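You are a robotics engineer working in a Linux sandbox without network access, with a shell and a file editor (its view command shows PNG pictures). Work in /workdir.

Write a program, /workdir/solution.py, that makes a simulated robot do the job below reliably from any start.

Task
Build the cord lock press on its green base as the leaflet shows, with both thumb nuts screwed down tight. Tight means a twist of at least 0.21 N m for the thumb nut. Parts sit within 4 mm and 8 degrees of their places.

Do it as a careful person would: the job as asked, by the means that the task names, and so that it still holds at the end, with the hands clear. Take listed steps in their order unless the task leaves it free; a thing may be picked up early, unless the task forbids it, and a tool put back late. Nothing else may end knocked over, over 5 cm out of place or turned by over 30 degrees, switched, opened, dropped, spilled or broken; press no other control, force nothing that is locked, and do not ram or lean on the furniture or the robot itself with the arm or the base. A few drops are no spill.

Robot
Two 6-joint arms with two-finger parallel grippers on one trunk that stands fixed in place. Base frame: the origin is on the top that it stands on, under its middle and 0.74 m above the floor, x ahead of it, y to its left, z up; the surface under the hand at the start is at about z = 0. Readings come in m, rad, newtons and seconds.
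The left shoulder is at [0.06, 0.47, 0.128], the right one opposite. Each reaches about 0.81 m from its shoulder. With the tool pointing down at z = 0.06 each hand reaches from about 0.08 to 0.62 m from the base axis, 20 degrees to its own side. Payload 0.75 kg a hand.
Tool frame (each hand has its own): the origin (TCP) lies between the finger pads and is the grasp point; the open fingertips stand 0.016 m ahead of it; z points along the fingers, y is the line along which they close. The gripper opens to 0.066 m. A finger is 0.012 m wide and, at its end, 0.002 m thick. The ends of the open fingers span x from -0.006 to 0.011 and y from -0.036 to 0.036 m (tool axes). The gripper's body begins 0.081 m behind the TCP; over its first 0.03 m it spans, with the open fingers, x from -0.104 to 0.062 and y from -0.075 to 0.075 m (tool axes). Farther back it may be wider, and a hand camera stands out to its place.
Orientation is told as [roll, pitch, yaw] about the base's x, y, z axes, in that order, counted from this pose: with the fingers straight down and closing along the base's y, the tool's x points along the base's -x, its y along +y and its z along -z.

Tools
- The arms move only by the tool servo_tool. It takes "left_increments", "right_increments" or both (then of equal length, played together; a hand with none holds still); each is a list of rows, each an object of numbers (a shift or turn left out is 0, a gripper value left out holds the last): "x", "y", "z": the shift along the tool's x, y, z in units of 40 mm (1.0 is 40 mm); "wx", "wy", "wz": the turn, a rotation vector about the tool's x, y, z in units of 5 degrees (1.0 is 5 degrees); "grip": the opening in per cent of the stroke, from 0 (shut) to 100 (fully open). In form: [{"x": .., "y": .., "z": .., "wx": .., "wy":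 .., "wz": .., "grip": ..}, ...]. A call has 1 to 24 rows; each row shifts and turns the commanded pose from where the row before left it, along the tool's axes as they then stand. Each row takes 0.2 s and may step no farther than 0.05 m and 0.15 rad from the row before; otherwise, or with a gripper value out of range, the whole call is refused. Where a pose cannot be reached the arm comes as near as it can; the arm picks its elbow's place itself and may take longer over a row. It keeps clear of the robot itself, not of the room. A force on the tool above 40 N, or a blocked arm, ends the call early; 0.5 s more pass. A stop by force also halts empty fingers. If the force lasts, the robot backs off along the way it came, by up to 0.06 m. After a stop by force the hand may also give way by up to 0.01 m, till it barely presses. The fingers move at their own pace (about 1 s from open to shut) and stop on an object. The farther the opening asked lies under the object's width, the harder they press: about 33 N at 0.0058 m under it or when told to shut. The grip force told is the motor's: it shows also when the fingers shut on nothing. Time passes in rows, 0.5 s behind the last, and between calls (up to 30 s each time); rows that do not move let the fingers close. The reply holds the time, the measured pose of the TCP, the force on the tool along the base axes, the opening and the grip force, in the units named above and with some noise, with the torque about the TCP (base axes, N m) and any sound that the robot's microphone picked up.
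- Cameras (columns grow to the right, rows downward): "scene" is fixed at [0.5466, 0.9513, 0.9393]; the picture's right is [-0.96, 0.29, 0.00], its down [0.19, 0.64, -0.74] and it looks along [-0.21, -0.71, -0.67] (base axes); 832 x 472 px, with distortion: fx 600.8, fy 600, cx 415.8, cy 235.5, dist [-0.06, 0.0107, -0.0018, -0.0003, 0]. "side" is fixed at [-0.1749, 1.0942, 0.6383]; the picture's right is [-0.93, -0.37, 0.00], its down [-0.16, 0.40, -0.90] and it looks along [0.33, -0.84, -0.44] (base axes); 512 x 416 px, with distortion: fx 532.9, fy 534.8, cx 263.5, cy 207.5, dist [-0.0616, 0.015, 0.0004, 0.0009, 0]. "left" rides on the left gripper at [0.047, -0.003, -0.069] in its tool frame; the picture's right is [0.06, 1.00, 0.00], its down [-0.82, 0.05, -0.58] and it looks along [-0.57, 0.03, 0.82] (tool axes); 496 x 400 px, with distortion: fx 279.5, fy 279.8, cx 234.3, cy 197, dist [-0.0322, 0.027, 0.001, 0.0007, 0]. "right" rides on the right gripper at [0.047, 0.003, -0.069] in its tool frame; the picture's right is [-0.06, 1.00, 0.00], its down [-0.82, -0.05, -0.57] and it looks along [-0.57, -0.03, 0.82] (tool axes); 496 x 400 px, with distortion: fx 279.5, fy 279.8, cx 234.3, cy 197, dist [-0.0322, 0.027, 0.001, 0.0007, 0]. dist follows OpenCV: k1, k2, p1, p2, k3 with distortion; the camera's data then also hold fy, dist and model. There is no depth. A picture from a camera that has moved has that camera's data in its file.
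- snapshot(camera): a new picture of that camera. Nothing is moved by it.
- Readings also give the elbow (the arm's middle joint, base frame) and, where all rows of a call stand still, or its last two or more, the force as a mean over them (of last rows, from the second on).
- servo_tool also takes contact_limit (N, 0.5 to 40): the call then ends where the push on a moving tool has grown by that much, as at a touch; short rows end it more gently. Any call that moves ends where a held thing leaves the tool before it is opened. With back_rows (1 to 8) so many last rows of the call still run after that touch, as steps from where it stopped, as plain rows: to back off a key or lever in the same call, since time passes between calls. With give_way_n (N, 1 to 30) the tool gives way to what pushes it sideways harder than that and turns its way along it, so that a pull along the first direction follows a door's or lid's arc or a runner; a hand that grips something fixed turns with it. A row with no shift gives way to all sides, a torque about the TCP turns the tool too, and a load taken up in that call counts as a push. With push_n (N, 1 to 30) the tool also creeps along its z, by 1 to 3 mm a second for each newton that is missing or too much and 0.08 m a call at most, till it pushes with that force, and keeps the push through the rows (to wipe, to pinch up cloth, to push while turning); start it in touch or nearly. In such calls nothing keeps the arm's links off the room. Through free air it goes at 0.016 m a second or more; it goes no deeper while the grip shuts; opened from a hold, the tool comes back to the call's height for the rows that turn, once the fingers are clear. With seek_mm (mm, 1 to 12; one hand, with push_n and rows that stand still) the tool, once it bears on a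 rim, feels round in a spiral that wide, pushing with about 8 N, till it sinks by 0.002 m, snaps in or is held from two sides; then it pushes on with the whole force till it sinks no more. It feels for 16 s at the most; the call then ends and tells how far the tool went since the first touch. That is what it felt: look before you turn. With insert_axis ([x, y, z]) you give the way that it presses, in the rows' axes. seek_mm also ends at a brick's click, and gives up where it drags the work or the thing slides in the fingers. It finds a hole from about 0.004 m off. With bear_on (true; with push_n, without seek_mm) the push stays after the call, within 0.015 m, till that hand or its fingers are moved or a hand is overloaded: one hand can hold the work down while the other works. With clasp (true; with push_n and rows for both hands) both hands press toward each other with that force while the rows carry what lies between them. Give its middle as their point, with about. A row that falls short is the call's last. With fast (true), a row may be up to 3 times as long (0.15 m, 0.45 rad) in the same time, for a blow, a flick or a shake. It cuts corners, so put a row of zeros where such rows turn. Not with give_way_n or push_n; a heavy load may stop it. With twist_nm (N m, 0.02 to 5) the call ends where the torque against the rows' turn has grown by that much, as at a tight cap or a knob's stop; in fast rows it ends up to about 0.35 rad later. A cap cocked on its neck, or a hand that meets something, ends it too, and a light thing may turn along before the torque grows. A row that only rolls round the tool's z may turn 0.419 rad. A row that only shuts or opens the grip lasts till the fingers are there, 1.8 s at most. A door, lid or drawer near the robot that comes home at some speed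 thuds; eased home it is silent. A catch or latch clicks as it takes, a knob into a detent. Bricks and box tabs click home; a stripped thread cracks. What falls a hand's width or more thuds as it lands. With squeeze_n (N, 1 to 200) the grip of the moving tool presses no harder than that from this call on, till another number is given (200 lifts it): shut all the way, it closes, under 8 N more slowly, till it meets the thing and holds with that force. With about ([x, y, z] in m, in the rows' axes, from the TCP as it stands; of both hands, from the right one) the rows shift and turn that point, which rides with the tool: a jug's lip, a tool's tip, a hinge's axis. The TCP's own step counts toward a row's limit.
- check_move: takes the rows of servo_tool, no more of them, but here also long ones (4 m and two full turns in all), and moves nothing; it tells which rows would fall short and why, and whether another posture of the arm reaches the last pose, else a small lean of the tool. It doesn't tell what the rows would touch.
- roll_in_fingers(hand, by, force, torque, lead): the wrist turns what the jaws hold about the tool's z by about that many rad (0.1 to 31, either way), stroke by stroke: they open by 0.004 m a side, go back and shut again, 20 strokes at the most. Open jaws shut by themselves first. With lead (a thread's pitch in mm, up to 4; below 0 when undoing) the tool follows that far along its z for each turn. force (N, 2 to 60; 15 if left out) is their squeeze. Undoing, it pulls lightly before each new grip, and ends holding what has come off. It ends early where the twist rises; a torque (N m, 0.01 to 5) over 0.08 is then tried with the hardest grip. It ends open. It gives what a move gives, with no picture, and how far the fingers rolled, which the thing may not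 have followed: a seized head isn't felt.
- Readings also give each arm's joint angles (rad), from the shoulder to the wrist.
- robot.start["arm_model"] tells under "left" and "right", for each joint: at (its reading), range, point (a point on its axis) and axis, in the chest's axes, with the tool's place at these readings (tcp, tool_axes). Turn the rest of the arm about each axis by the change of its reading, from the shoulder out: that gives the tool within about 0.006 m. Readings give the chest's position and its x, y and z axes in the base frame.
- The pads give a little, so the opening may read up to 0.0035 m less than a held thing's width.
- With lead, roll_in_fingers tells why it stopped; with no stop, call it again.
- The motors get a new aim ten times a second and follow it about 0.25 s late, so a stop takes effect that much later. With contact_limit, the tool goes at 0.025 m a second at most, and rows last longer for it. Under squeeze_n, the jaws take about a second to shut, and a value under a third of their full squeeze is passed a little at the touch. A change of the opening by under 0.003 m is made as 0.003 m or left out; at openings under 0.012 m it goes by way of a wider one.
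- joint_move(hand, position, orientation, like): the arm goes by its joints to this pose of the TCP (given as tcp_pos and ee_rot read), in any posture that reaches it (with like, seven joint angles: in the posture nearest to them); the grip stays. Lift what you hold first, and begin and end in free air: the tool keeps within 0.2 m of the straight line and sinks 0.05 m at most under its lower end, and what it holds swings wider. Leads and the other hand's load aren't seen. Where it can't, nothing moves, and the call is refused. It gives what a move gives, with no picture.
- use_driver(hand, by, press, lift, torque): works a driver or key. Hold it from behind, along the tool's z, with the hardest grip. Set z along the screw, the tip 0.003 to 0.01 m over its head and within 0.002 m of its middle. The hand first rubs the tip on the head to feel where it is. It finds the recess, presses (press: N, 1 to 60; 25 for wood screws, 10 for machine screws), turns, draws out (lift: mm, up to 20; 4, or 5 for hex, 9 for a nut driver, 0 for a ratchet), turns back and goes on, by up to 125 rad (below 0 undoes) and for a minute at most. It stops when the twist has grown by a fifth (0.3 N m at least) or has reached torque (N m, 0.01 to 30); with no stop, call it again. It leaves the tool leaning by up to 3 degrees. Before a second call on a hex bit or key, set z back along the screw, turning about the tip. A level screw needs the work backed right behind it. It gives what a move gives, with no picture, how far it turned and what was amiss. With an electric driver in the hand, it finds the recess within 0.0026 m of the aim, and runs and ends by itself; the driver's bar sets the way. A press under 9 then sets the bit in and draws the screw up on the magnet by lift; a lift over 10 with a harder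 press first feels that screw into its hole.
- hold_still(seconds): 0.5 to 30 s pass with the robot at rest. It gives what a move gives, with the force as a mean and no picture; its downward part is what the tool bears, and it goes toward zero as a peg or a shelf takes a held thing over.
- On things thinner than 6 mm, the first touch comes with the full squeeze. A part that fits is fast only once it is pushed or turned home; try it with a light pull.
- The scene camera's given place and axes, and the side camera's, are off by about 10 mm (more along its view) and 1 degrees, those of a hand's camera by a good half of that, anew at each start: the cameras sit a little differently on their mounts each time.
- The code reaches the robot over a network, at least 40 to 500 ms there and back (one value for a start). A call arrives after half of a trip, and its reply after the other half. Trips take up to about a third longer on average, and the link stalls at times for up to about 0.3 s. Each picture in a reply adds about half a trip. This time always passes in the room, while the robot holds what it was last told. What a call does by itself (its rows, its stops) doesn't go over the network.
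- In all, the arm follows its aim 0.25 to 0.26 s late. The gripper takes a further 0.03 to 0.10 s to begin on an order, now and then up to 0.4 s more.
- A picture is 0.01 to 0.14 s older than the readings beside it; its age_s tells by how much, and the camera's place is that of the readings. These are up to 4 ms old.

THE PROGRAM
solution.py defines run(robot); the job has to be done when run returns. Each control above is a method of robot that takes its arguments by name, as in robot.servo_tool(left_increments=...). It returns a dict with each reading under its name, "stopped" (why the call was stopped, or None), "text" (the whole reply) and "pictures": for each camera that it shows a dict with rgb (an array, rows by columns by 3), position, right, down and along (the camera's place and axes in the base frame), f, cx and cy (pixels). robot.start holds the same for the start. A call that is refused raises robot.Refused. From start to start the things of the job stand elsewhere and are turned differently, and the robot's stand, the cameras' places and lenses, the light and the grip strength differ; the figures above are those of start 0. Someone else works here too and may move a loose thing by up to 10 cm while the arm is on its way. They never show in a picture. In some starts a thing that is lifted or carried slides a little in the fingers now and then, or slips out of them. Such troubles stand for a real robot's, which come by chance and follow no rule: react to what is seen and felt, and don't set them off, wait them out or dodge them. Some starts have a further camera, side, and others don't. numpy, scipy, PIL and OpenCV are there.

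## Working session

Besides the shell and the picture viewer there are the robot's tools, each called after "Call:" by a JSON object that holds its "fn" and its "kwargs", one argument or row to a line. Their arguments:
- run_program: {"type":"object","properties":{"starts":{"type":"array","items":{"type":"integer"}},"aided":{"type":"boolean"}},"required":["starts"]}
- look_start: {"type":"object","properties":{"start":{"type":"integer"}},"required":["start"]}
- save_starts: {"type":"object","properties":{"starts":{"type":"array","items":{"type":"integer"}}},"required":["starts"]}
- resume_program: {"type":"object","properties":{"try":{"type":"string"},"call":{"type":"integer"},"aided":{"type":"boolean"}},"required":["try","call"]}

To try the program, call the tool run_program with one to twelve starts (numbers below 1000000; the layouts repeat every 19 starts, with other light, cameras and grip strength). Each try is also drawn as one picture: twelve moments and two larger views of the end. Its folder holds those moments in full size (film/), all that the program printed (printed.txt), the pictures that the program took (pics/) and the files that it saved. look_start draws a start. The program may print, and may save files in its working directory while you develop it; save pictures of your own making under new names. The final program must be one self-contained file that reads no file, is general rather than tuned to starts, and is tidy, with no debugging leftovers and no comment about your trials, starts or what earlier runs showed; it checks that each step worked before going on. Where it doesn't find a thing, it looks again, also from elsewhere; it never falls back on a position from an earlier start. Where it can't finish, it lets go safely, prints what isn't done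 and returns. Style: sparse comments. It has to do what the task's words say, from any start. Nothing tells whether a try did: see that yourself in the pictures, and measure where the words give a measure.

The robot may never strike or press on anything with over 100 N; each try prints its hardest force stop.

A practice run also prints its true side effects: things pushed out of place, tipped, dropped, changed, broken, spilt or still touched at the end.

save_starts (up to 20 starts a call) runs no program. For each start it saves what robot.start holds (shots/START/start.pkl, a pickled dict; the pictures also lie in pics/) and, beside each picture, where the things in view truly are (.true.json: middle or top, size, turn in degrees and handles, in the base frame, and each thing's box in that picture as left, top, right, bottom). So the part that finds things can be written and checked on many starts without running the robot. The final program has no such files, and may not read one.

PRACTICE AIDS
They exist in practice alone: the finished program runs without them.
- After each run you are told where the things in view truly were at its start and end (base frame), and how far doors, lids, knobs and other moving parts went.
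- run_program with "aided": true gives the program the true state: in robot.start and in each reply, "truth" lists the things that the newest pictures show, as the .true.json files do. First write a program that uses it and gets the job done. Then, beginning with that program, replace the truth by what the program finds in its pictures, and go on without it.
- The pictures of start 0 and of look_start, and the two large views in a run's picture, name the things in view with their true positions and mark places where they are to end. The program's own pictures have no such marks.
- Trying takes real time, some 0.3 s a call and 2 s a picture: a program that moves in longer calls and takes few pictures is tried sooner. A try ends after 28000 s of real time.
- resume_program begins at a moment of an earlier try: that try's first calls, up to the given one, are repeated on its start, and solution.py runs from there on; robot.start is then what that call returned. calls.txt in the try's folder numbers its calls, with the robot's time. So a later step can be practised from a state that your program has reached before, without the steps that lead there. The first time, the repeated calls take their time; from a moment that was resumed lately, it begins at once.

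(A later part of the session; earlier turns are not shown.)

View /workdir/dev/g0.png

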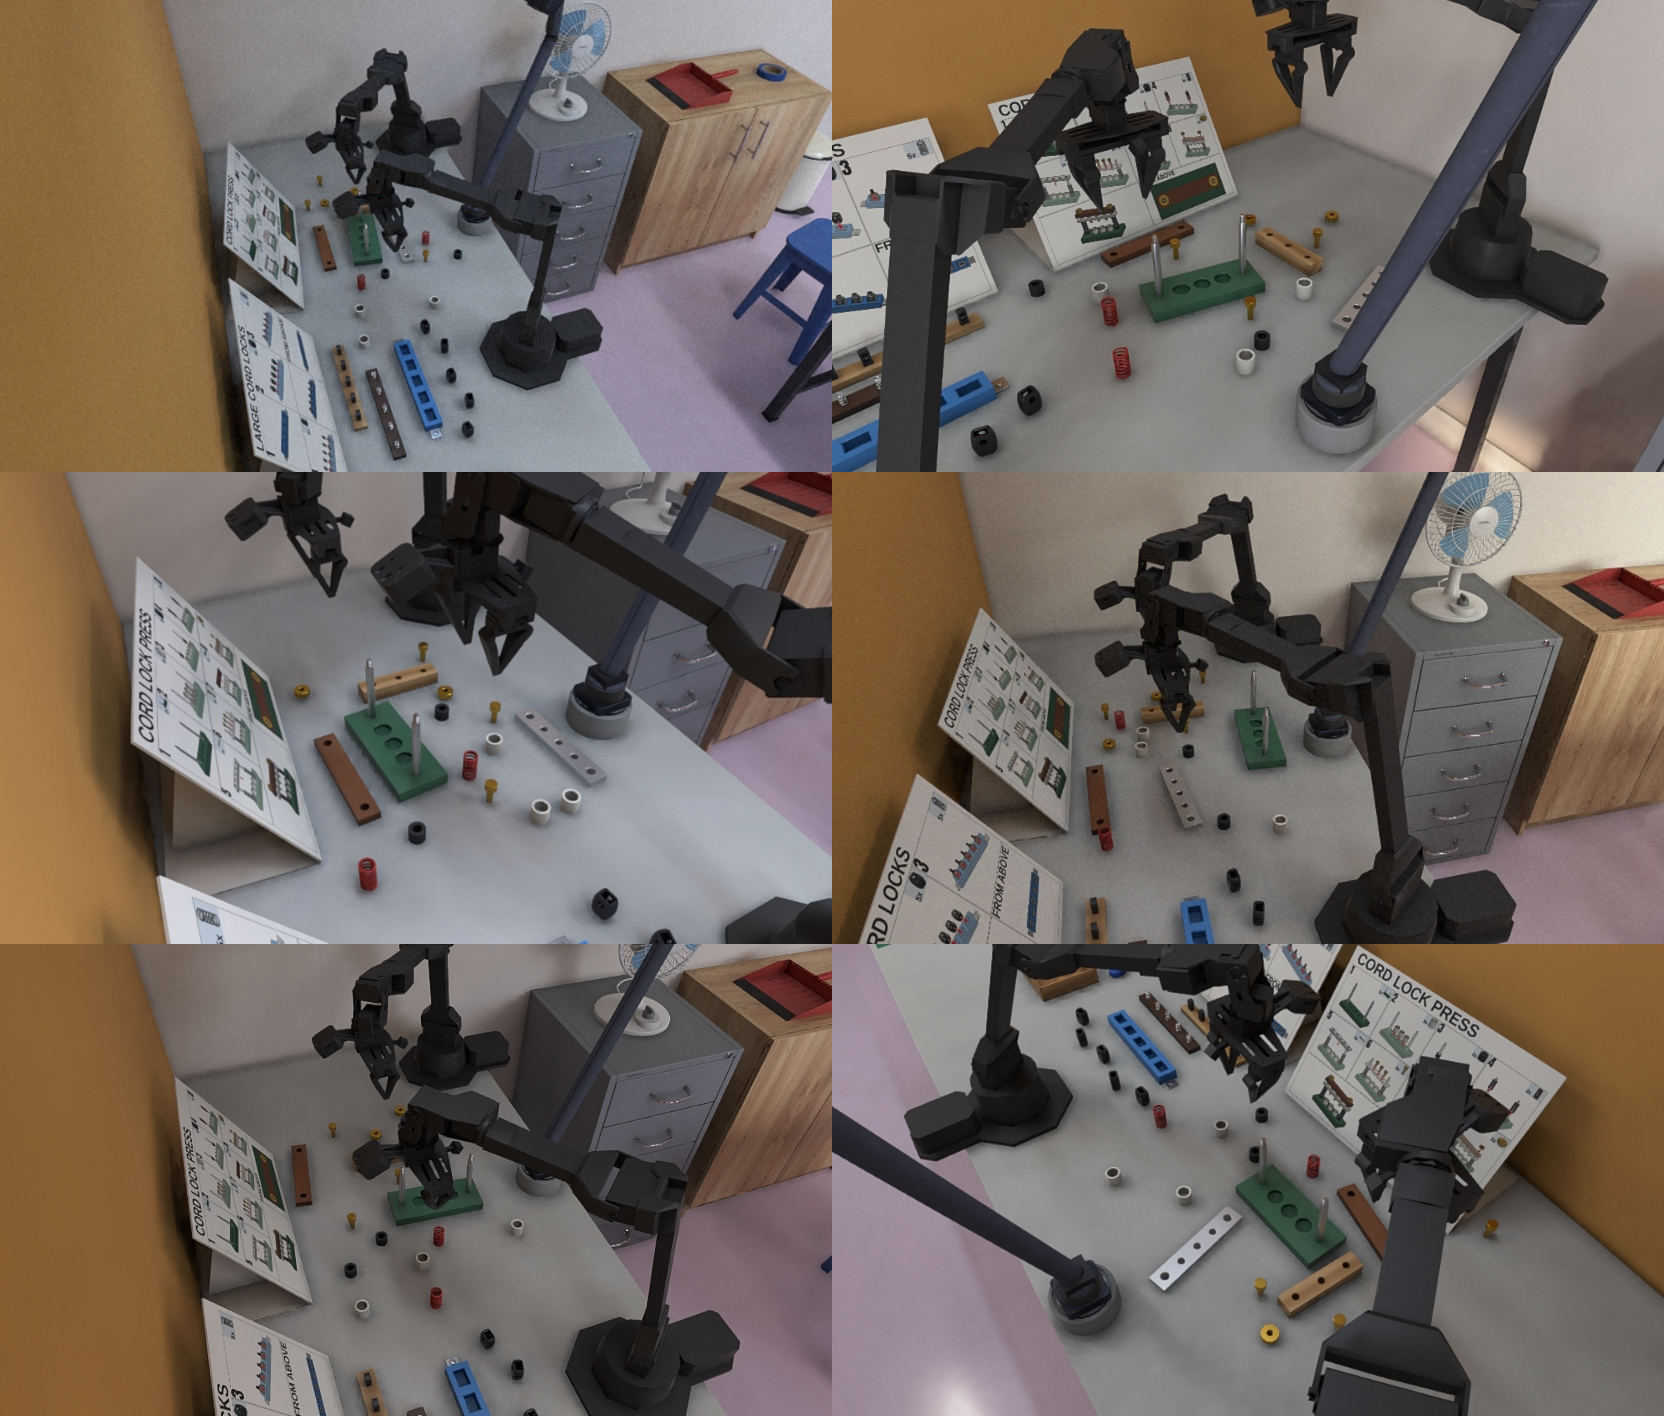

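View /workdir/dev/g1.png

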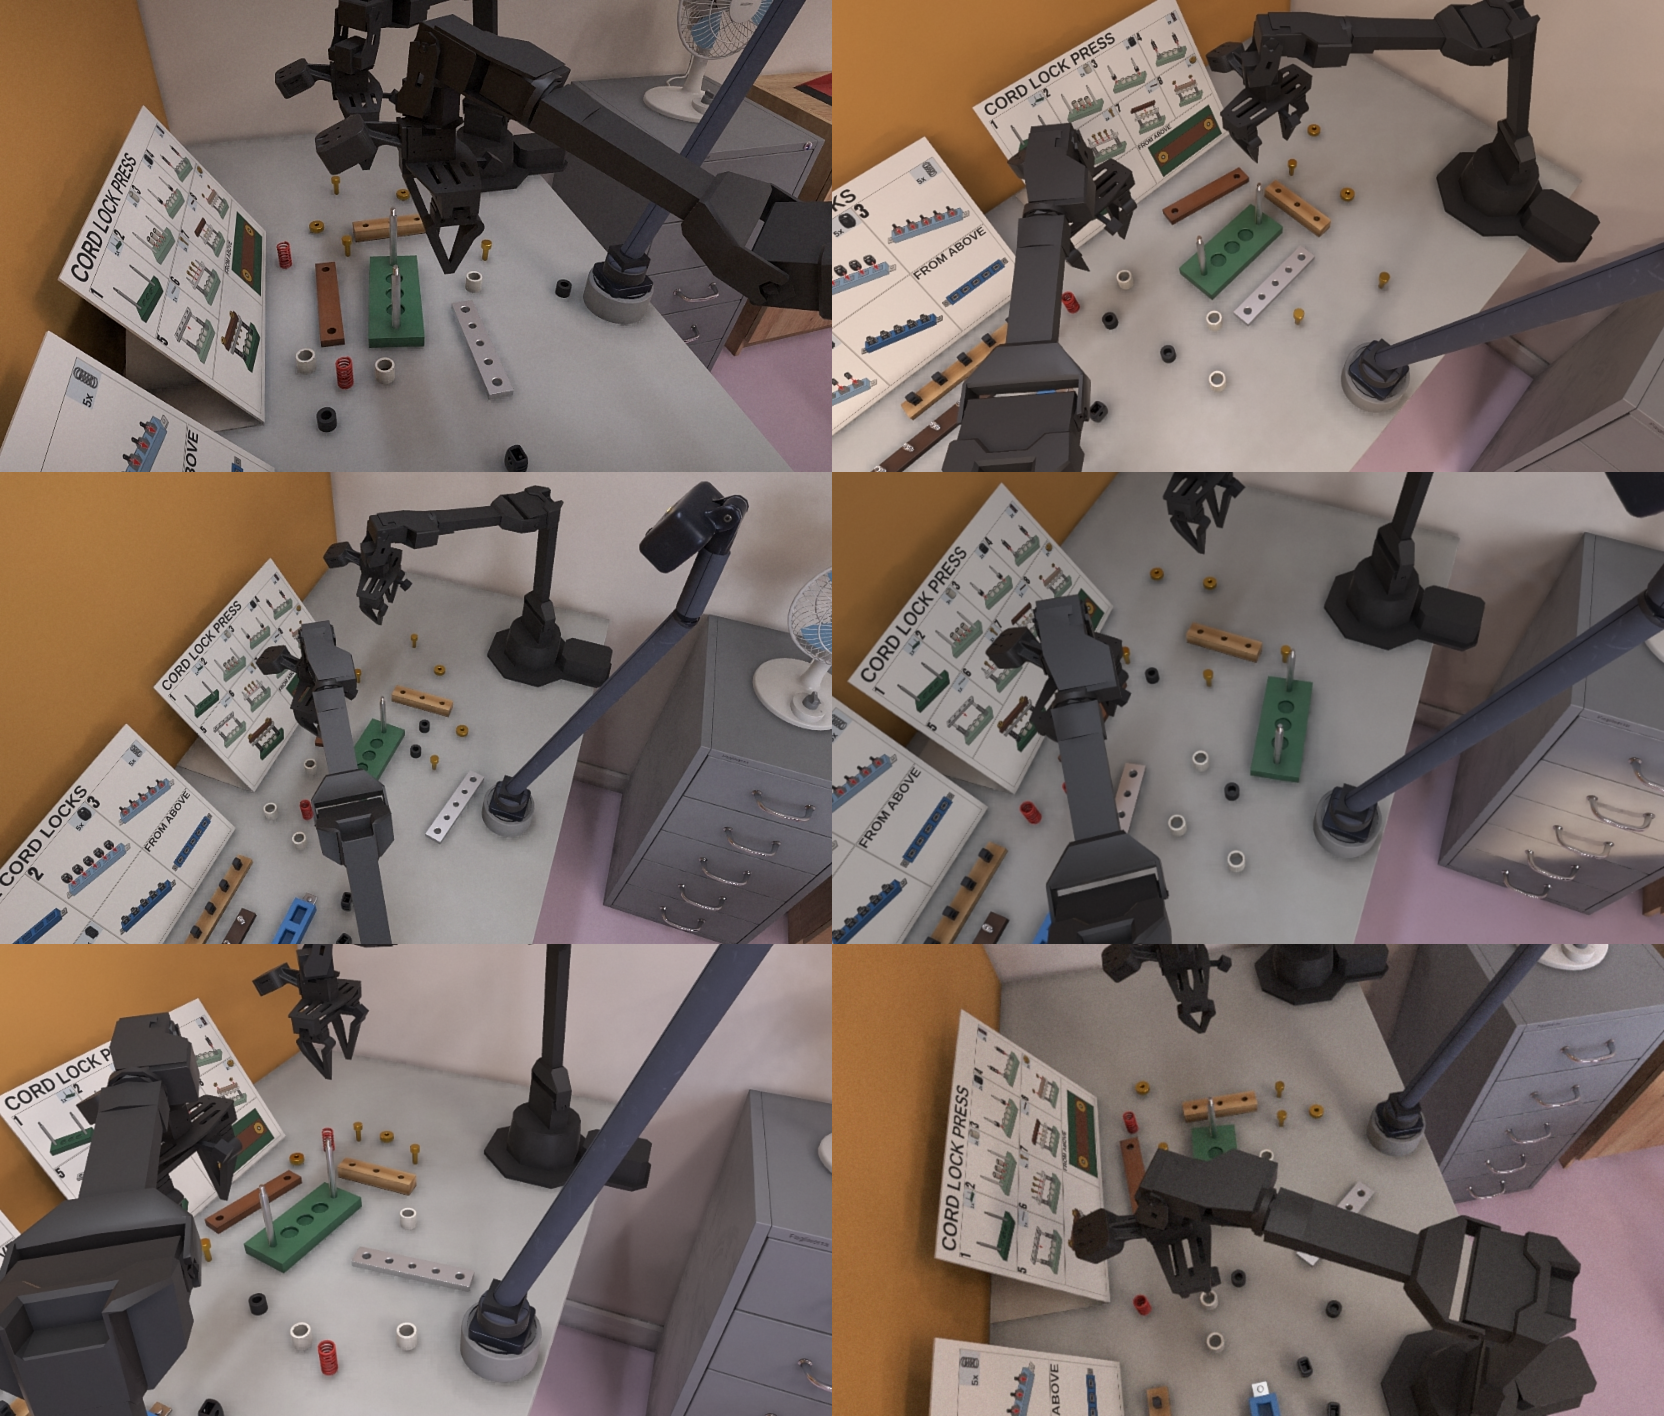

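View /workdir/dev/g2.png

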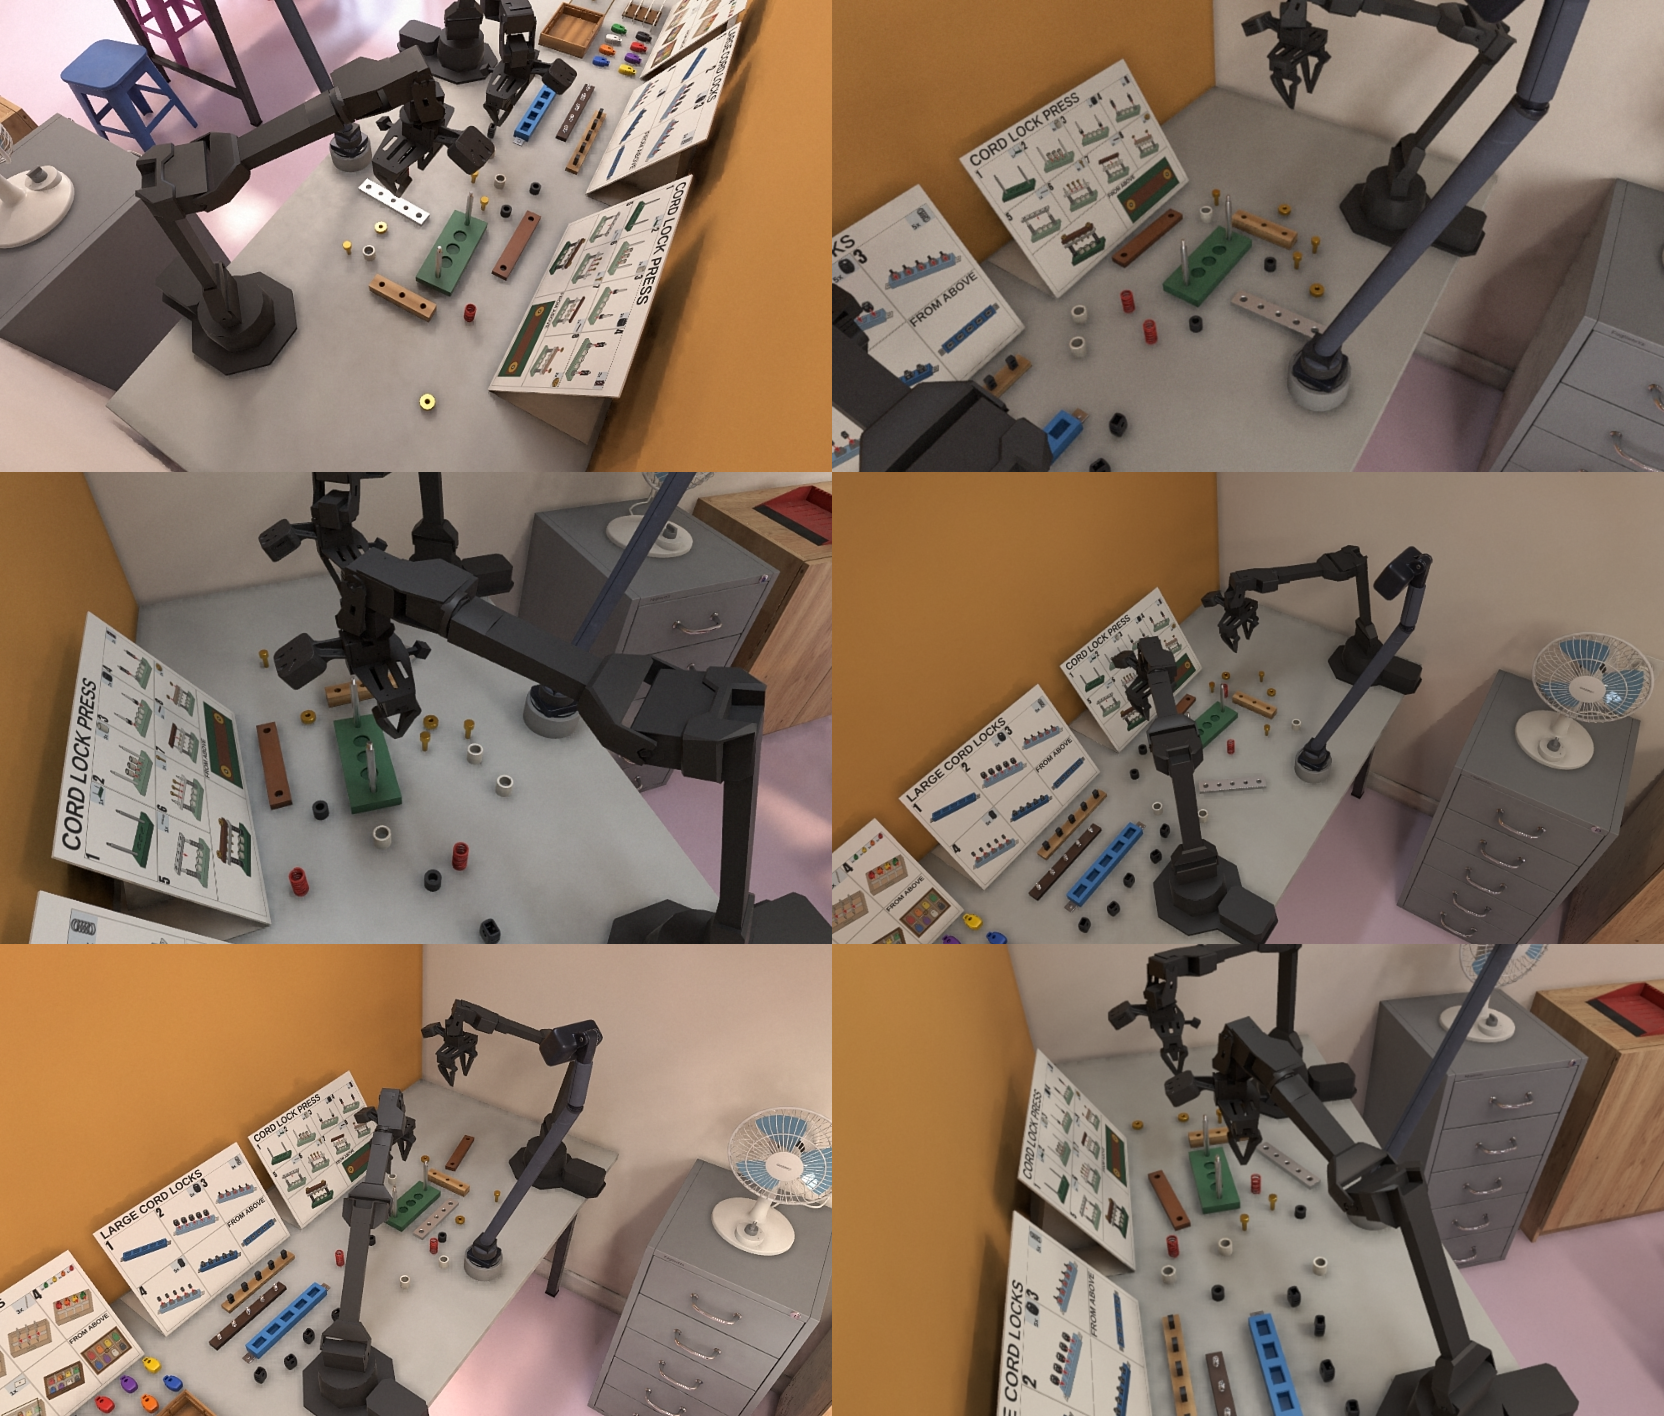

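```bash
cd /workdir; python3 -c "import matplotlib; print(matplotlib.__version__)"; python3 -c "import numba" ; python3 -c "import torch"; python3 -c "import sklearn"; python3 -c "import mujoco"; which gcc g++ cc; pip list 2>/dev/null
```

```text
Traceback (most recent call last):
  File "<string>", line 1, in <module>
    import matplotlib; print(matplotlib.__version__)
    ^^^^^^^^^^^^^^^^^
ModuleNotFoundError: No module named 'matplotlib'
Traceback (most recent call last):
  File "<string>", line 1, in <module>
    import numba
ModuleNotFoundError: No module named 'numba'
Traceback (most recent call last):
  File "<string>", line 1, in <module>
    import torch
ModuleNotFoundError: No module named 'torch'
Traceback (most recent call last):
  File "<string>", line 1, in <module>
    import sklearn
ModuleNotFoundError: No module named 'sklearn'
which: no gcc in (/usr/local/sbin:/usr/local/bin:/usr/sbin:/usr/bin:/sbin:/bin)
which: no g++ in (/usr/local/sbin:/usr/local/bin:/usr/sbin:/usr/bin:/sbin:/bin)
which: no cc in (/usr/local/sbin:/usr/local/bin:/usr/sbin:/usr/bin:/sbin:/bin)
```

```bash
cd /workdir; cat > solution.py <<'E'
import os, sys, time, pickle
import numpy as np
def run(robot):
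    print(os.getcwd(), sys.version, os.cpu_count(), os.listdir('.'), os.path.exists('/workdir/dev'))
    print([m for m in dir(robot) if not m.startswith('_')])
    log=[]
    def call(name, **kw):
        t=time.time()
        try: r=getattr(robot,name)(**kw)
        except robot.Refused as e:
            print(name,'refused',e); return
        t1=time.time()
        print('---',name,str(kw)[:150],'real %.2f'%(t1-t), list(r.keys()), list(r.get('pictures',{}).keys()))
        print(r['text'])
        return r
    call('servo_tool',left_increments=[{'z':0.5}]*2)
    call('servo_tool',left_increments=[{'z':0.0}]*2)
    r=call('snapshot',camera='left')
    call('check_move',left_increments=[{'z':1.0},{'x':-10}])
    call('hold_still',seconds=0.5)
    call('servo_tool',right_increments=[{'grip':0}])
    r=call('snapshot',camera='right')
    print(r.get('truth'))
    call('joint_move',hand='right',position=[0.25,-0.2,0.25],orientation=[0,0,0.5])
    r=call('snapshot',camera='scene')
E
```

```text
(no output)
```

Call:
{"fn": "run_program", "kwargs": {
  "starts": [0],
  "aided": true
}}

```text
start 0: the program ran to its end; ended at 6 s after 9 calls; force stops 0; side effects: none; picture: runs/002_start0/film.png
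truly, at the start (base frame, m): press base middle [0.314, 0.015, 0.067], turned 82.0 degrees; press nest middle [0.289, 0.317, 0.013], turned 5.0 degrees; brass punch middle [0.397, -0.107, 0.019], turned -34.0 degrees; press nest middle [0.205, 0.026, 0.013], turned 68.0 degrees; brass punch middle [0.078, -0.098, 0.019], turned 150.0 degrees; press nest middle [0.407, 0.315, 0.013], turned -178.0 degrees; brass punch middle [0.522, -0.236, 0.019], turned -180.0 degrees; stop collar middle [0.392, 0.201, 0.01], turned 31.0 degrees; return spring middle [0.291, 0.146, 0.023], turned -51.0 degrees; stop collar middle [0.215, 0.231, 0.01], turned 116.0 degrees; return spring middle [0.322, 0.23, 0.023], turned 3.0 degrees; punch plate middle [0.151, 0.105, 0.006], turned 179.0 degrees; palm bar middle [0.414, 0.059, 0.007], turned -87.0 degrees; thumb nut middle [0.269, -0.138, 0.007], turned -151.0 degrees; thumb nut middle [0.332, -0.223, 0.007], turned -16.0 degrees; punch holder middle [0.154, -0.107, 0.012], turned -17.0 degrees
truly, at the end (base frame, m): press base middle [0.314, 0.015, 0.067], turned 82.0 degrees; press nest middle [0.289, 0.317, 0.013], turned 5.0 degrees; brass punch middle [0.397, -0.107, 0.019], turned -34.0 degrees; press nest middle [0.205, 0.026, 0.013], turned 68.0 degrees; brass punch middle [0.078, -0.098, 0.019], turned 150.0 degrees; press nest middle [0.407, 0.315, 0.013], turned -178.0 degrees; brass punch middle [0.522, -0.236, 0.019], turned -180.0 degrees; stop collar middle [0.392, 0.201, 0.01], turned 31.0 degrees; return spring middle [0.291, 0.146, 0.023], turned -51.0 degrees; stop collar middle [0.215, 0.231, 0.01], turned 116.0 degrees; return spring middle [0.322, 0.23, 0.023], turned 3.0 degrees; punch plate middle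 [0.151, 0.105, 0.006], turned 179.0 degrees; palm bar middle [0.414, 0.059, 0.007], turned -87.0 degrees; thumb nut middle [0.269, -0.138, 0.007], turned -151.0 degrees; thumb nut middle [0.332, -0.223, 0.007], turned -16.0 degrees; punch holder middle [0.154, -0.107, 0.012], turned -17.0 degrees
: [0.024, 0.023, 0.02], 'yaw': 31.0, 'tilt': 0, 'foot_top_z': [0.0, 0.02]}, {'name': 'return spring', 'centre': [0.291, 0.146, 0.023], 'size': [0.022, 0.022, 0.045], 'yaw': -51.0, 'tilt': 0, 'foot_top_z': [0.0, 0.045]}, {'name': 'stop collar', 'centre': [0.215, 0.231, 0.01], 'size': [0.024, 0.023, 0.02], 'yaw': 116.0, 'tilt': 0, 'foot_top_z': [0.0, 0.02]}, {'name': 'return spring', 'centre': [0.322, 0.23, 0.023], 'size': [0.022, 0.022, 0.045], 'yaw': 3.0, 'tilt': 0, 'foot_top_z': [0.0, 0.045]}, {'name': 'punch plate', 'centre': [0.151, 0.105, 0.006], 'size': [0.18, 0.034, 0.011], 'yaw': 179.0, 'tilt': 0, 'foot_top_z': [0.0, 0.011]}, {'name': 'palm bar', 'centre': [0.414, 0.059, 0.007], 'size': [0.18, 0.034, 0.014], 'yaw': -87.0, 'tilt': 0, 'foot_top_z': [0.0, 0.014]}, {'name': 'thumb nut', 'centre': [0.269, -0.138, 0.007], 'size': [0.028, 0.027, 0.014], 'yaw': -151.0, 'tilt': 0, 'foot_top_z': [0.0, 0.014]}, {'name': 'thumb nut', 'centre': [0.332, -0.223, 0.007], 'size': [0.028, 0.027, 0.014], 'yaw': -16.0, 'tilt': 0, 'foot_top_z': [0.0, 0.014]}, {'name': 'press leaflet', 'centre': [0.563, 0.089, 0.133], 'size': [0.42, 0.193, 0.265], 'yaw': -92.0, 'tilt': 0, 'foot_top_z': [0.0, 0.265]}]
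--- joint_move {'hand': 'right', 'position': [0.25, -0.2, 0.25], 'orientation': [0, 0, 0.5]} real 1.19 ['stopped', 'text', 'clock', 'left_tcp_pos', 'left_ee_rot', 'left_contact_force', 'left_ft_torque', 'left_width', 'left_finger_force', 'left_joint angles', 'left_elbow', 'right_tcp_pos', 'right_ee_rot', 'right_contact_force', 'right_ft_torque', 'right_width', 'right_finger_force', 'right_joint angles', 'right_elbow', 'chest position', 'chest axes', 'truth', 'pictures'] []
clock: 6.2
left_tcp_pos: [0.3177, 0.1579, 0.2451]
left_ee_rot: [0.026, 0.019, -0.004]
left_contact_force: [4.7, -6.0, 1.5]
left_ft_torque: [-0.08, 0.0, 0.01]
left_width: 0.066
left_finger_force: 0.1
left_joint angles: [0.881, 0.183, 0.0, 1.279, -0.002, 1.712, 0.876]
left_elbow: [0.1319, 0.383, 0.4121]
right_tcp_pos: [0.2525, -0.1992, 0.2429]
right_ee_rot: [-0.009, 0.019, 0.492]
right_contact_force: [3.6, 5.3, 2.2]
right_ft_torque: [-0.05, 0.04, -0.07]
right_width: 0.0
right_finger_force: 23.1
right_joint angles: [0.953, -0.077, 0.0, 1.611, 0.0, 1.628, 0.461]
right_elbow: [0.0811, -0.4399, 0.432]
chest position: [0.0001, 0.0001, 0.1278]
chest axes: [[1.0, 0.0, 0.0], [0.0, 1.0, 0.0], [0.0, 0.0, 1.0]]
--- snapshot {'camera': 'scene'} real 2.39 ['stopped', 'text', 'taken', 'truth', 'pictures'] ['scene']
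taken
```

```bash
cd /workdir; ls -R runs/002_start0; cut -c1-400 runs/002_start0/printed.txt | grep -v -E "^(chest|right_elbow|left_elbow)" | head -110; cat runs/002_start0/calls.txt
```

```text
runs/002_start0:
calls.txt
film
film.png
pics
printed.txt
solution.py

runs/002_start0/film:
00_0s.png
01_0s.png
02_6s.png
03_6s.png
04_6s.png
05_6s.png
06_6s.png
07_6s.png
08_6s.png
09_6s.png
10_6s.png
11_6s.png

runs/002_start0/pics:
000_left.json
000_left.png
000_right.json
000_right.png
000_scene.json
000_scene.png
000_side.json
000_side.png
003_left.json
003_left.png
007_right.json
007_right.png
010_scene.json
010_scene.png
/workdir/runs/002_start0 3.13.15 (main, Aug  5 2026, 12:25:43) [GCC 15.3.0] 2 ['.link', 'solution.py', 'printed.txt', 'pics'] True
['Refused', 'start']
--- servo_tool {'left_increments': [{'z': 0.5}, {'z': 0.5}]} real 0.79 ['stopped', 'text', 'clock', 'left_tcp_pos', 'left_ee_rot', 'left_contact_force', 'left_ft_torque', 'left_width', 'left_finger_force', 'left_joint angles', 'left_elbow', 'right_tcp_pos', 'right_ee_rot', 'right_contact_force', 'right_ft_torque', 'right_width', 'right_finger_force', 'right_joint angles', 'right_elbow', "left join
clock: 1.0
left_tcp_pos: [0.3181, 0.1576, 0.2464]
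left_ee_rot: [0.026, 0.019, -0.004]
left_contact_force: [5.8, -7.5, 3.7]
left_ft_torque: [0.0, 0.05, -0.03]
left_width: 0.066
left_finger_force: 0.1
left_joint angles: [0.881, 0.185, 0.0, 1.271, -0.002, 1.719, 0.876]
right_tcp_pos: [0.3197, -0.1496, 0.274]
right_ee_rot: [-0.015, 0.014, 0.005]
right_contact_force: [-2.4, -2.2, -2.5]
right_ft_torque: [0.03, -0.03, 0.0]
right_width: 0.066
right_finger_force: 0.0
right_joint angles: [0.888, 0.222, 0.0, 1.127, 0.002, 1.815, 0.883]
left joints allow a turn about the tool's z of: [3.84, -2.094]
--- servo_tool {'left_increments': [{'z': 0.0}, {'z': 0.0}]} real 0.66 ['stopped', 'text', 'clock', 'left_tcp_pos', 'left_ee_rot', 'left_contact_force', 'left_mean force', 'left_ft_torque', 'left_width', 'left_finger_force', 'left_joint angles', 'left_elbow', 'right_tcp_pos', 'right_ee_rot', 'right_contact_force', 'right_mean force', 'right_ft_torque', 'right_width', 'right_finger_force', 'right_j
clock: 2.0
left_tcp_pos: [0.3179, 0.1578, 0.2464]
left_ee_rot: [0.026, 0.019, -0.004]
left_contact_force: [5.9, -7.0, 4.1]
left_mean force: [5.8, -6.68, 3.96]
left_ft_torque: [0.04, 0.12, 0.01]
left_width: 0.066
left_finger_force: 0.2
left_joint angles: [0.881, 0.183, 0.0, 1.272, -0.002, 1.717, 0.876]
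right_tcp_pos: [0.3197, -0.1496, 0.274]
right_ee_rot: [-0.015, 0.014, 0.005]
right_contact_force: [-2.8, -3.3, -1.0]
right_mean force: [-2.07, -2.69, -1.95]
right_ft_torque: [0.08, -0.02, 0.01]
right_width: 0.066
right_finger_force: 0.1
right_joint angles: [0.888, 0.222, 0.0, 1.127, 0.002, 1.815, 0.883]
left joints allow a turn about the tool's z of: [3.84, -2.094]
--- snapshot {'camera': 'left'} real 1.18 ['stopped', 'text', 'taken', 'truth', 'pictures'] ['left']
taken
--- check_move {'left_increments': [{'z': 1.0}, {'x': -10}]} real 0.30 ['stopped', 'text', 'left hand would fall short', 'truth', 'pictures'] []
left hand would fall short: row 2 (row 2: the arm is stretched; short by 0.22 m and 0.0 rad; no clear posture reaches the last pose from here)
--- hold_still {'seconds': 0.5} real 0.69 ['stopped', 'text', 'clock', 'left_tcp_pos', 'left_ee_rot', 'left_contact_force', 'left_mean force', 'left_ft_torque', 'left_width', 'left_finger_force', 'left_joint angles', 'left_elbow', 'right_tcp_pos', 'right_ee_rot', 'right_contact_force', 'right_mean force', 'right_ft_torque', 'right_width', 'right_finger_force', 'right_joint angles', 'right_elbow', 
clock: 3.2
left_tcp_pos: [0.3179, 0.1577, 0.2451]
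left_ee_rot: [0.026, 0.019, -0.004]
left_contact_force: [5.3, -7.5, 4.1]
left_mean force: [5.97, -6.88, 3.54]
left_ft_torque: [0.03, 0.08, -0.02]
left_width: 0.066
left_finger_force: 0.2
left_joint angles: [0.881, 0.183, 0.0, 1.278, -0.002, 1.712, 0.876]
right_tcp_pos: [0.3198, -0.1496, 0.274]
right_ee_rot: [-0.015, 0.014, 0.005]
right_contact_force: [-1.5, -2.2, -1.5]
right_mean force: [-2.06, -2.85, -1.89]
right_ft_torque: [0.08, -0.02, 0.02]
right_width: 0.066
right_finger_force: 0.1
right_joint angles: [0.888, 0.222, 0.0, 1.127, 0.002, 1.815, 0.883]
--- servo_tool {'right_increments': [{'grip': 0}]} real 1.07 ['stopped', 'text', 'clock', 'left_tcp_pos', 'left_ee_rot', 'left_contact_force', 'left_mean force', 'left_ft_torque', 'left_width', 'left_finger_force', 'left_joint angles', 'left_elbow', 'right_tcp_pos', 'right_ee_rot', 'right_contact_force', 'right_mean force', 'right_ft_torque', 'right_width', 'right_finger_force', 'right_joint angle
clock: 4.8
left_tcp_pos: [0.3178, 0.1578, 0.2451]
left_ee_rot: [0.026, 0.019, -0.004]
left_contact_force: [5.2, -6.7, 4.3]
left_mean force: [5.6, -6.69, 3.39]
left_ft_torque: [0.02, 0.08, 0.01]
left_width: 0.066
left_finger_force: 0.1
left_joint angles: [0.881, 0.183, 0.0, 1.279, -0.002, 1.712, 0.876]
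right_tcp_pos: [0.3202, -0.1491, 0.274]
right_ee_rot: [-0.014, 0.012, 0.006]
right_contact_force: [-1.3, 0.0, 0.2]
right_mean force: [-0.36, -0.48, -0.3]
right_ft_torque: [0.07, 0.01, -0.05]
right_width: 0.0
right_finger_force: 23.5
right_joint angles: [0.888, 0.222, 0.0, 1.127, 0.002, 1.812, 0.883]
right joints allow a turn about the tool's z of: [2.094, -3.84]
--- snapshot {'camera': 'right'} real 1.01 ['stopped', 'text', 'taken', 'truth', 'pictures'] ['right']
taken
[{'name': 'press base', 'centre': [0.314, 0.015, 0.067], 'size': [0.19, 0.08, 0.134], 'yaw': 82.0, 'tilt': 0, 'foot_top_z': [0.0, 0.135]}, {'name': 'press nest', 'centre': [0.289, 0.317, 0.013], 'size': [0.026, 0.026, 0.026], 'yaw': 5.0, 'tilt': 0, 'foot_top_z': [0.0, 0.026]}, {'name': 'brass punch', 'centre': [0.397, -0.107, 0.019], 'size': [0.018, 0.018, 0.038], 'yaw': -34.0, 'tilt': 0, 'foot_to
--- joint_move {'hand': 'right', 'position': [0.25, -0.2, 0.25], 'orientation': [0, 0, 0.5]} real 1.19 ['stopped', 'text', 'clock', 'left_tcp_pos', 'left_ee_rot', 'left_contact_force', 'left_ft_torque', 'left_width', 'left_finger_force', 'left_joint angles', 'left_elbow', 'right_tcp_pos', 'right_ee_rot', 'right_contact_force', 'right_ft_torque', 'right_width', 'right_finger_force', 'right_joint an
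clock: 6.2
left_tcp_pos: [0.3177, 0.1579, 0.2451]
left_ee_rot: [0.026, 0.019, -0.004]
left_contact_force: [4.7, -6.0, 1.5]
left_ft_torque: [-0.08, 0.0, 0.01]
left_width: 0.066
left_finger_force: 0.1
left_joint angles: [0.881, 0.183, 0.0, 1.279, -0.002, 1.712, 0.876]
right_tcp_pos: [0.2525, -0.1992, 0.2429]
right_ee_rot: [-0.009, 0.019, 0.492]
right_contact_force: [3.6, 5.3, 2.2]
right_ft_torque: [-0.05, 0.04, -0.07]
right_width: 0.0
right_finger_force: 23.1
right_joint angles: [0.953, -0.077, 0.0, 1.611, 0.0, 1.628, 0.461]
--- snapshot {'camera': 'scene'} real 2.39 ['stopped', 'text', 'taken', 'truth', 'pictures'] ['scene']
taken
1 1.0 s servo_tool
2 2.0 s servo_tool
3 2.1 s snapshot
4 2.2 s check_move
5 3.2 s hold_still
6 4.8 s servo_tool
7 4.9 s snapshot
8 6.2 s joint_move
9 6.3 s snapshot
```

```bash
cd /workdir; cat > dev/lib0.py <<'E'
import numpy as np, pickle, cv2
from scipy.spatial.transform import Rotation as Rot
R0=np.diag([-1.,1,-1])
def rpy2R(r): return Rot.from_euler('xyz',r).as_matrix()@R0
def R2rpy(R): return Rot.from_matrix(R@R0.T).as_euler('xyz')
class Rec:
    def __init__(s,robot):
        s.robot=robot; s.r=robot.start; s.log=[]; s.shots=[]
    def call(s,name,**kw):
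        r=getattr(s.robot,name)(**kw)
        if 'clock' in r: s.r=r
        s.log.append((name,kw,{k:v for k,v in r.items() if k not in('pictures',)}))
        return r
    def pose(s,h): return np.array(s.r[h+'_tcp_pos']),rpy2R(s.r[h+'_ee_rot'])
    def move(s,h,p,R,grip=None,step=0.04,**kw):
        p0,Rc=s.pose(h)
        rv=Rot.from_matrix(Rc.T@R).as_rotvec()
        n=int(max(1,np.ceil(np.linalg.norm(p-p0)/step),np.ceil(np.linalg.norm(rv)/0.14)))
        rows=[]
        for i in range(n):
            d=Rc.T@(p-p0)/n/0.04; w=np.degrees(rv/n)/5
            row=dict(x=d[0],y=d[1],z=d[2],wx=w[0],wy=w[1],wz=w[2]); row={k:float(v) for k,v in row.items()}
            if grip is not None: row['grip']=grip
            rows.append(row); Rc=Rc@Rot.from_rotvec(rv/n).as_matrix()
        for i in range(0,n,24): r=s.call('servo_tool',**{h+'_increments':rows[i:i+24]},**kw)
        if r['stopped']: print('STOP',r['stopped'])
        return r
    def snap(s,cam,tag=''):
        r=s.call('snapshot',camera=cam)
        s.shots.append(dict(cam=cam,tag=tag,pic=r['pictures'][cam],state={k:v for k,v in s.r.items() if k not in('pictures','text','truth')},truth=r.get('truth')))
        return r['pictures'][cam]
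    def save(s): pickle.dump(dict(log=s.log,shots=s.shots,start={k:v for k,v in s.robot.start.items()}),open('rec.pkl','wb'))
E
cat > solution.py <<'E'
import sys; sys.path.insert(0,'/workdir/dev')
from lib0 import *
def run(robot):
    b=Rec(robot)
    T={}
    for t in robot.start['truth']: T.setdefault(t['name'],[]).append(np.array(t['centre']))
    def look(h,target,d,yaw=0,pitch=0,tag='',grip=None):
        R=rpy2R([0,pitch,yaw])
        cam=np.array([0.047,0,-0.069]); al=np.array([-0.57,0,0.82])
        p=np.array(target)-R@(cam+al*d)
        b.move(h,p,R,grip=grip)
        b.call('hold_still',seconds=0.5)
        b.snap(h,tag)
        print(tag,np.round(p,3),b.r[h+'_tcp_pos'],b.r[h+'_ee_rot'],b.r[h+'_joint angles'])
    b.move('right',np.array([0.25,-0.3,0.28]),rpy2R([0,0,0]))
    look('left',[0.56,0.09,0.14],0.30,0,-0.2,'leaflet',grip=100)
    look('left',[0.56,0.19,0.1],0.2,0,-0.2,'leaflet')
    look('left',[0.56,0.0,0.1],0.2,0,-0.2,'leaflet')
    look('left',[0.56,0.0,0.03],0.2,0,0.0,'leaflet')
    for yaw,pitch in [(0,0),(0,0.5),(-0.7,0),(-1.4,0),(-1.4,0.5),(0.6,0.2)]:
        look('left',[0.314,0.015,0.07],0.22,yaw,pitch,'base')
    look('left',[0.314,0.015,0.1],0.2,0,-0.5,'base')
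    look('left',[0.31,0.2,0.07],0.22,0,0,'via')
    for n,p in [('spring',[0.322,0.23,0.03]),('collar',[0.392,0.201,0.01]),('nest',[0.289,0.317,0.013])]:
        look('left',p,0.15,0,0,n)
    look('left',[0.151,0.105,0.03],0.17,-1.57,0,'plate')
    b.move('left',np.array([0.25,0.3,0.28]),rpy2R([0,0,0]))
    for n,p in [('nut',[0.332,-0.223,0.007]),('punch',[0.397,-0.107,0.03]),('nut',[0.269,-0.138,0.007])]:
        look('right',p,0.15,0,0,n)
    look('right',[0.397,-0.107,0.03],0.17,0,-0.4,'punch')
    look('right',[0.35,-0.15,0.05],0.25,0,0,'via')
    b.snap('scene')
    for g in (100,70,40,20,0):
        b.call('servo_tool',right_increments=[{'grip':g}]); b.snap('right','grip')
        print(b.r['right_width'])
    b.save()
E
```

```text
(no output)
```

Call:
{"fn": "run_program", "kwargs": {
  "starts": [0],
  "aided": true
}}

```text
start 0: the program ran to its end; ended at 68 s after 76 calls; force stops 0; side effects: none; picture: runs/003_start0/film.png
truly, at the start (base frame, m): press base middle [0.314, 0.015, 0.067], turned 82.0 degrees; press nest middle [0.289, 0.317, 0.013], turned 5.0 degrees; brass punch middle [0.397, -0.107, 0.019], turned -34.0 degrees; press nest middle [0.205, 0.026, 0.013], turned 68.0 degrees; brass punch middle [0.078, -0.098, 0.019], turned 150.0 degrees; press nest middle [0.407, 0.315, 0.013], turned -178.0 degrees; brass punch middle [0.522, -0.236, 0.019], turned -180.0 degrees; stop collar middle [0.392, 0.201, 0.01], turned 31.0 degrees; return spring middle [0.291, 0.146, 0.023], turned -51.0 degrees; stop collar middle [0.215, 0.231, 0.01], turned 116.0 degrees; return spring middle [0.322, 0.23, 0.023], turned 3.0 degrees; punch plate middle [0.151, 0.105, 0.006], turned 179.0 degrees; palm bar middle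 [0.414, 0.059, 0.007], turned -87.0 degrees; thumb nut middle [0.269, -0.138, 0.007], turned -151.0 degrees; thumb nut middle [0.332, -0.223, 0.007], turned -16.0 degrees; punch holder middle [0.154, -0.107, 0.012], turned -17.0 degrees
truly, at the end (base frame, m): press base middle [0.318, 0.015, 0.067], turned 85.0 degrees; press nest middle [0.289, 0.317, 0.013], turned 5.0 degrees; brass punch middle [0.397, -0.107, 0.019], turned -34.0 degrees; press nest middle [0.205, 0.026, 0.013], turned 68.0 degrees; brass punch middle [0.078, -0.098, 0.019], turned 150.0 degrees; press nest middle [0.407, 0.315, 0.013], turned -178.0 degrees; brass punch middle [0.522, -0.236, 0.019], turned -180.0 degrees; stop collar middle [0.392, 0.201, 0.01], turned 31.0 degrees; return spring middle [0.291, 0.146, 0.023], turned -51.0 degrees; stop collar middle [0.215, 0.231, 0.01], turned 116.0 degrees; return spring middle [0.322, 0.23, 0.023], turned 3.0 degrees; punch plate middle [0.151, 0.105, 0.006], turned 179.0 degrees; palm bar middle [0.414, 0.059, 0.007], turned -87.0 degrees; thumb nut middle [0.269, -0.138, 0.007], turned -151.0 degrees; thumb nut middle [0.332, -0.223, 0.007], turned -16.0 degrees; punch holder middle [0.154, -0.107, 0.012], turned -17.0 degrees
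1.998, 0.819]
leaflet [0.475 0.19  0.18 ] [0.4771, 0.1868, 0.1724] [0.003, -0.189, 0.0] [0.642, 0.41, 0.0, 1.197, -0.115, 1.386, 0.653]
leaflet [0.475 0.    0.18 ] [0.4729, 0.0631, 0.1823] [-0.002, -0.206, -0.007] [0.829, 0.894, 0.0, 0.307, -0.154, 1.796, 0.775]
leaflet [0.493 0.    0.125] [0.4741, 0.062, 0.1812] [-0.005, -0.209, -0.005] [0.829, 0.894, 0.0, 0.311, -0.154, 1.787, 0.778]
base [0.236 0.015 0.181] [0.2352, 0.0122, 0.1744] [0.015, -0.002, -0.003] [1.208, 0.489, 0.0, 1.052, -0.007, 1.616, 1.204]
base [0.299 0.015 0.205] [0.2874, 0.0187, 0.2083] [-0.009, 0.417, -0.002] [0.969, 0.885, 0.0, 0.279, 0.424, 2.173, 1.178]
base [0.254 0.066 0.181] [0.2563, 0.0648, 0.1758] [0.005, 0.012, -0.688] [1.119, 0.33, 0.0, 1.299, 0.002, 1.527, 0.429]
base [0.301 0.092 0.181] [0.2984, 0.0897, 0.1814] [-0.003, -0.007, -1.409] [1.009, 0.311, 0.0, 1.309, 0.007, 1.518, -0.401]
base [0.311 0.03  0.205] [0.3081, 0.0552, 0.2016] [0.003, 0.309, -1.391] [1.072, 0.799, 0.0, 0.442, -0.122, 2.19, -0.377]
base [ 0.269 -0.016  0.195] [0.3044, 0.0508, 0.1989] [0.016, 0.297, -1.27] [1.073, 0.812, 0.0, 0.424, -0.089, 2.194, -0.243]
base [0.21  0.015 0.151] [0.2094, 0.0135, 0.1541] [0.0, -0.499, 0.0] [1.454, 0.374, 0.0, 1.386, -0.508, 1.349, 1.557]
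via [0.232 0.2   0.181] [0.2304, 0.2001, 0.1771] [-0.002, 0.002, 0.003] [1.007, -0.117, 0.0, 1.874, 0.003, 1.382, 1.007]
spring [0.284 0.23  0.084] [0.2831, 0.2295, 0.0912] [-0.014, -0.004, 0.002] [0.819, -0.002, 0.0, 2.049, 0.007, 1.084, 0.817]
collar [0.354 0.201 0.064] [0.348, 0.2033, 0.0584] [0.014, 0.014, -0.003] [0.747, 0.257, 0.0, 1.819, -0.002, 1.087, 0.744]
nest [0.25  0.317 0.067] [0.257, 0.3149, 0.0638] [-0.003, -0.005, -0.004] [0.667, -0.187, 0.0, 2.361, 0.0, 0.962, 0.663]
plate [0.151 0.155 0.1  ] [0.1502, 0.1601, 0.1015] [0.007, 0.005, -1.56] [1.293, -0.024, 0.0, 2.037, -0.009, 1.133, -0.264]
nut [ 0.294 -0.223  0.061] [0.2959, -0.2218, 0.0647] [0.008, -0.007, 0.0] [0.81, 0.086, 0.0, 2.039, 0.002, 1.007, 0.808]
punch [ 0.359 -0.107  0.084] [0.3565, -0.1081, 0.0781] [-0.009, 0.01, 0.005] [0.883, 0.456, 0.0, 1.431, 0.003, 1.269, 0.876]
nut [ 0.231 -0.138  0.061] [0.2332, -0.1368, 0.0573] [-0.011, 0.003, 0.0] [1.091, 0.206, 0.0, 1.899, 0.0, 1.049, 1.091]
punch [ 0.324 -0.107  0.075] [0.3208, -0.1174, 0.0779] [-0.016, -0.398, -0.009] [1.094, 0.264, 0.0, 1.792, -0.443, 0.96, 1.34]
via [ 0.254 -0.15   0.186] [0.2526, -0.1442, 0.178] [0.005, -0.006, 0.016] [1.037, 0.07, 0.0, 1.651, 0.0, 1.414, 1.021]
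0.066
0.0461
0.026
0.0129
0.0
```

```bash
cd /workdir; ls runs/003_start0/pics/*.png | xargs -n1 basename | tr '\n' ' '; cat > dev/mont.py <<'E'
import sys,cv2,numpy as np
def mont(ims,cols,out,scale=1):
    ims=[cv2.resize(i,None,fx=scale,fy=scale,interpolation=cv2.INTER_CUBIC) if scale!=1 else i for i in ims]
    h=max(i.shape[0] for i in ims); w=max(i.shape[1] for i in ims)
    rows=(len(ims)+cols-1)//cols
    M=np.zeros((rows*h,cols*w,3),np.uint8)
    for k,i in enumerate(ims): M[k//cols*h:k//cols*h+i.shape[0],k%cols*w:k%cols*w+i.shape[1]]=i
    cv2.imwrite(out,M)
if __name__=='__main__':
    out,cols,scale=sys.argv[1],int(sys.argv[2]),float(sys.argv[3])
    ims=[]
    for f in sys.argv[4:]:
        i=cv2.imread(f); cv2.putText(i,f.split('/')[-1][:-4],(3,12),0,0.4,(0,255,255),1); ims.append(i)
    mont(ims,cols,out,scale)
E
python3 - <<'E'
import pickle,cv2,sys
sys.path.insert(0,'/workdir/dev')
from mont import mont
d=pickle.load(open('/workdir/runs/003_start0/rec.pkl','rb'))
S=[s['pic']['rgb'][:,:,::-1].copy() for s in d['shots']]
mont([cv2.rotate(s,cv2.ROTATE_180) for s in S[:4]],2,'/workdir/dev/v.png',1.7)
mont(S[4:10],3,'/workdir/dev/v2.png',1.2)
for i,s in enumerate(d['shots']): print(i,s['tag'],[ (t['centre'],t['yaw']) for t in s['truth'] if t['name']=='press base'])
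E
```

```text
000_left.png 000_right.png 000_scene.png 000_side.png 004_left.png 008_left.png 011_left.png 015_left.png 018_left.png 022_left.png 025_left.png 029_left.png 032_left.png 035_left.png 039_left.png 042_left.png 046_left.png 049_left.png 053_left.png 057_left.png 062_right.png 065_right.png 069_right.png 072_right.png 075_right.png 077_scene.png 079_right.png 081_right.png 083_right.png 085_right.png 088_right.png 0 leaflet [([0.314, 0.015, 0.067], 82.0)]
1 leaflet [([0.314, 0.015, 0.067], 82.0)]
2 leaflet [([0.314, 0.015, 0.067], 82.0)]
3 leaflet [([0.314, 0.015, 0.067], 82.0)]
4 base [([0.314, 0.015, 0.067], 82.0)]
5 base [([0.314, 0.015, 0.067], 82.0)]
6 base [([0.314, 0.015, 0.067], 82.0)]
7 base [([0.314, 0.015, 0.067], 82.0)]
8 base [([0.314, 0.015, 0.067], 82.0)]
9 base [([0.314, 0.015, 0.067], 82.0)]
10 base [([0.314, 0.015, 0.067], 82.0)]
11 via [([0.314, 0.015, 0.067], 82.0)]
12 spring [([0.314, 0.015, 0.067], 82.0)]
13 collar [([0.314, 0.015, 0.067], 82.0)]
14 nest [([0.314, 0.015, 0.067], 82.0)]
15 plate [([0.314, 0.015, 0.067], 82.0)]
16 nut [([0.314, 0.015, 0.067], 82.0)]
17 punch [([0.314, 0.015, 0.067], 82.0)]
18 nut [([0.314, 0.015, 0.067], 82.0)]
19 punch [([0.318, 0.015, 0.067], 85.0)]
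20 via [([0.318, 0.015, 0.067], 85.0)]
21  [([0.318, 0.015, 0.067], 85.0)]
22 grip [([0.318, 0.015, 0.067], 85.0)]
23 grip [([0.318, 0.015, 0.067], 85.0)]
24 grip [([0.318, 0.015, 0.067], 85.0)]
25 grip [([0.318, 0.015, 0.067], 85.0)]
26 grip [([0.318, 0.015, 0.067], 85.0)]
```

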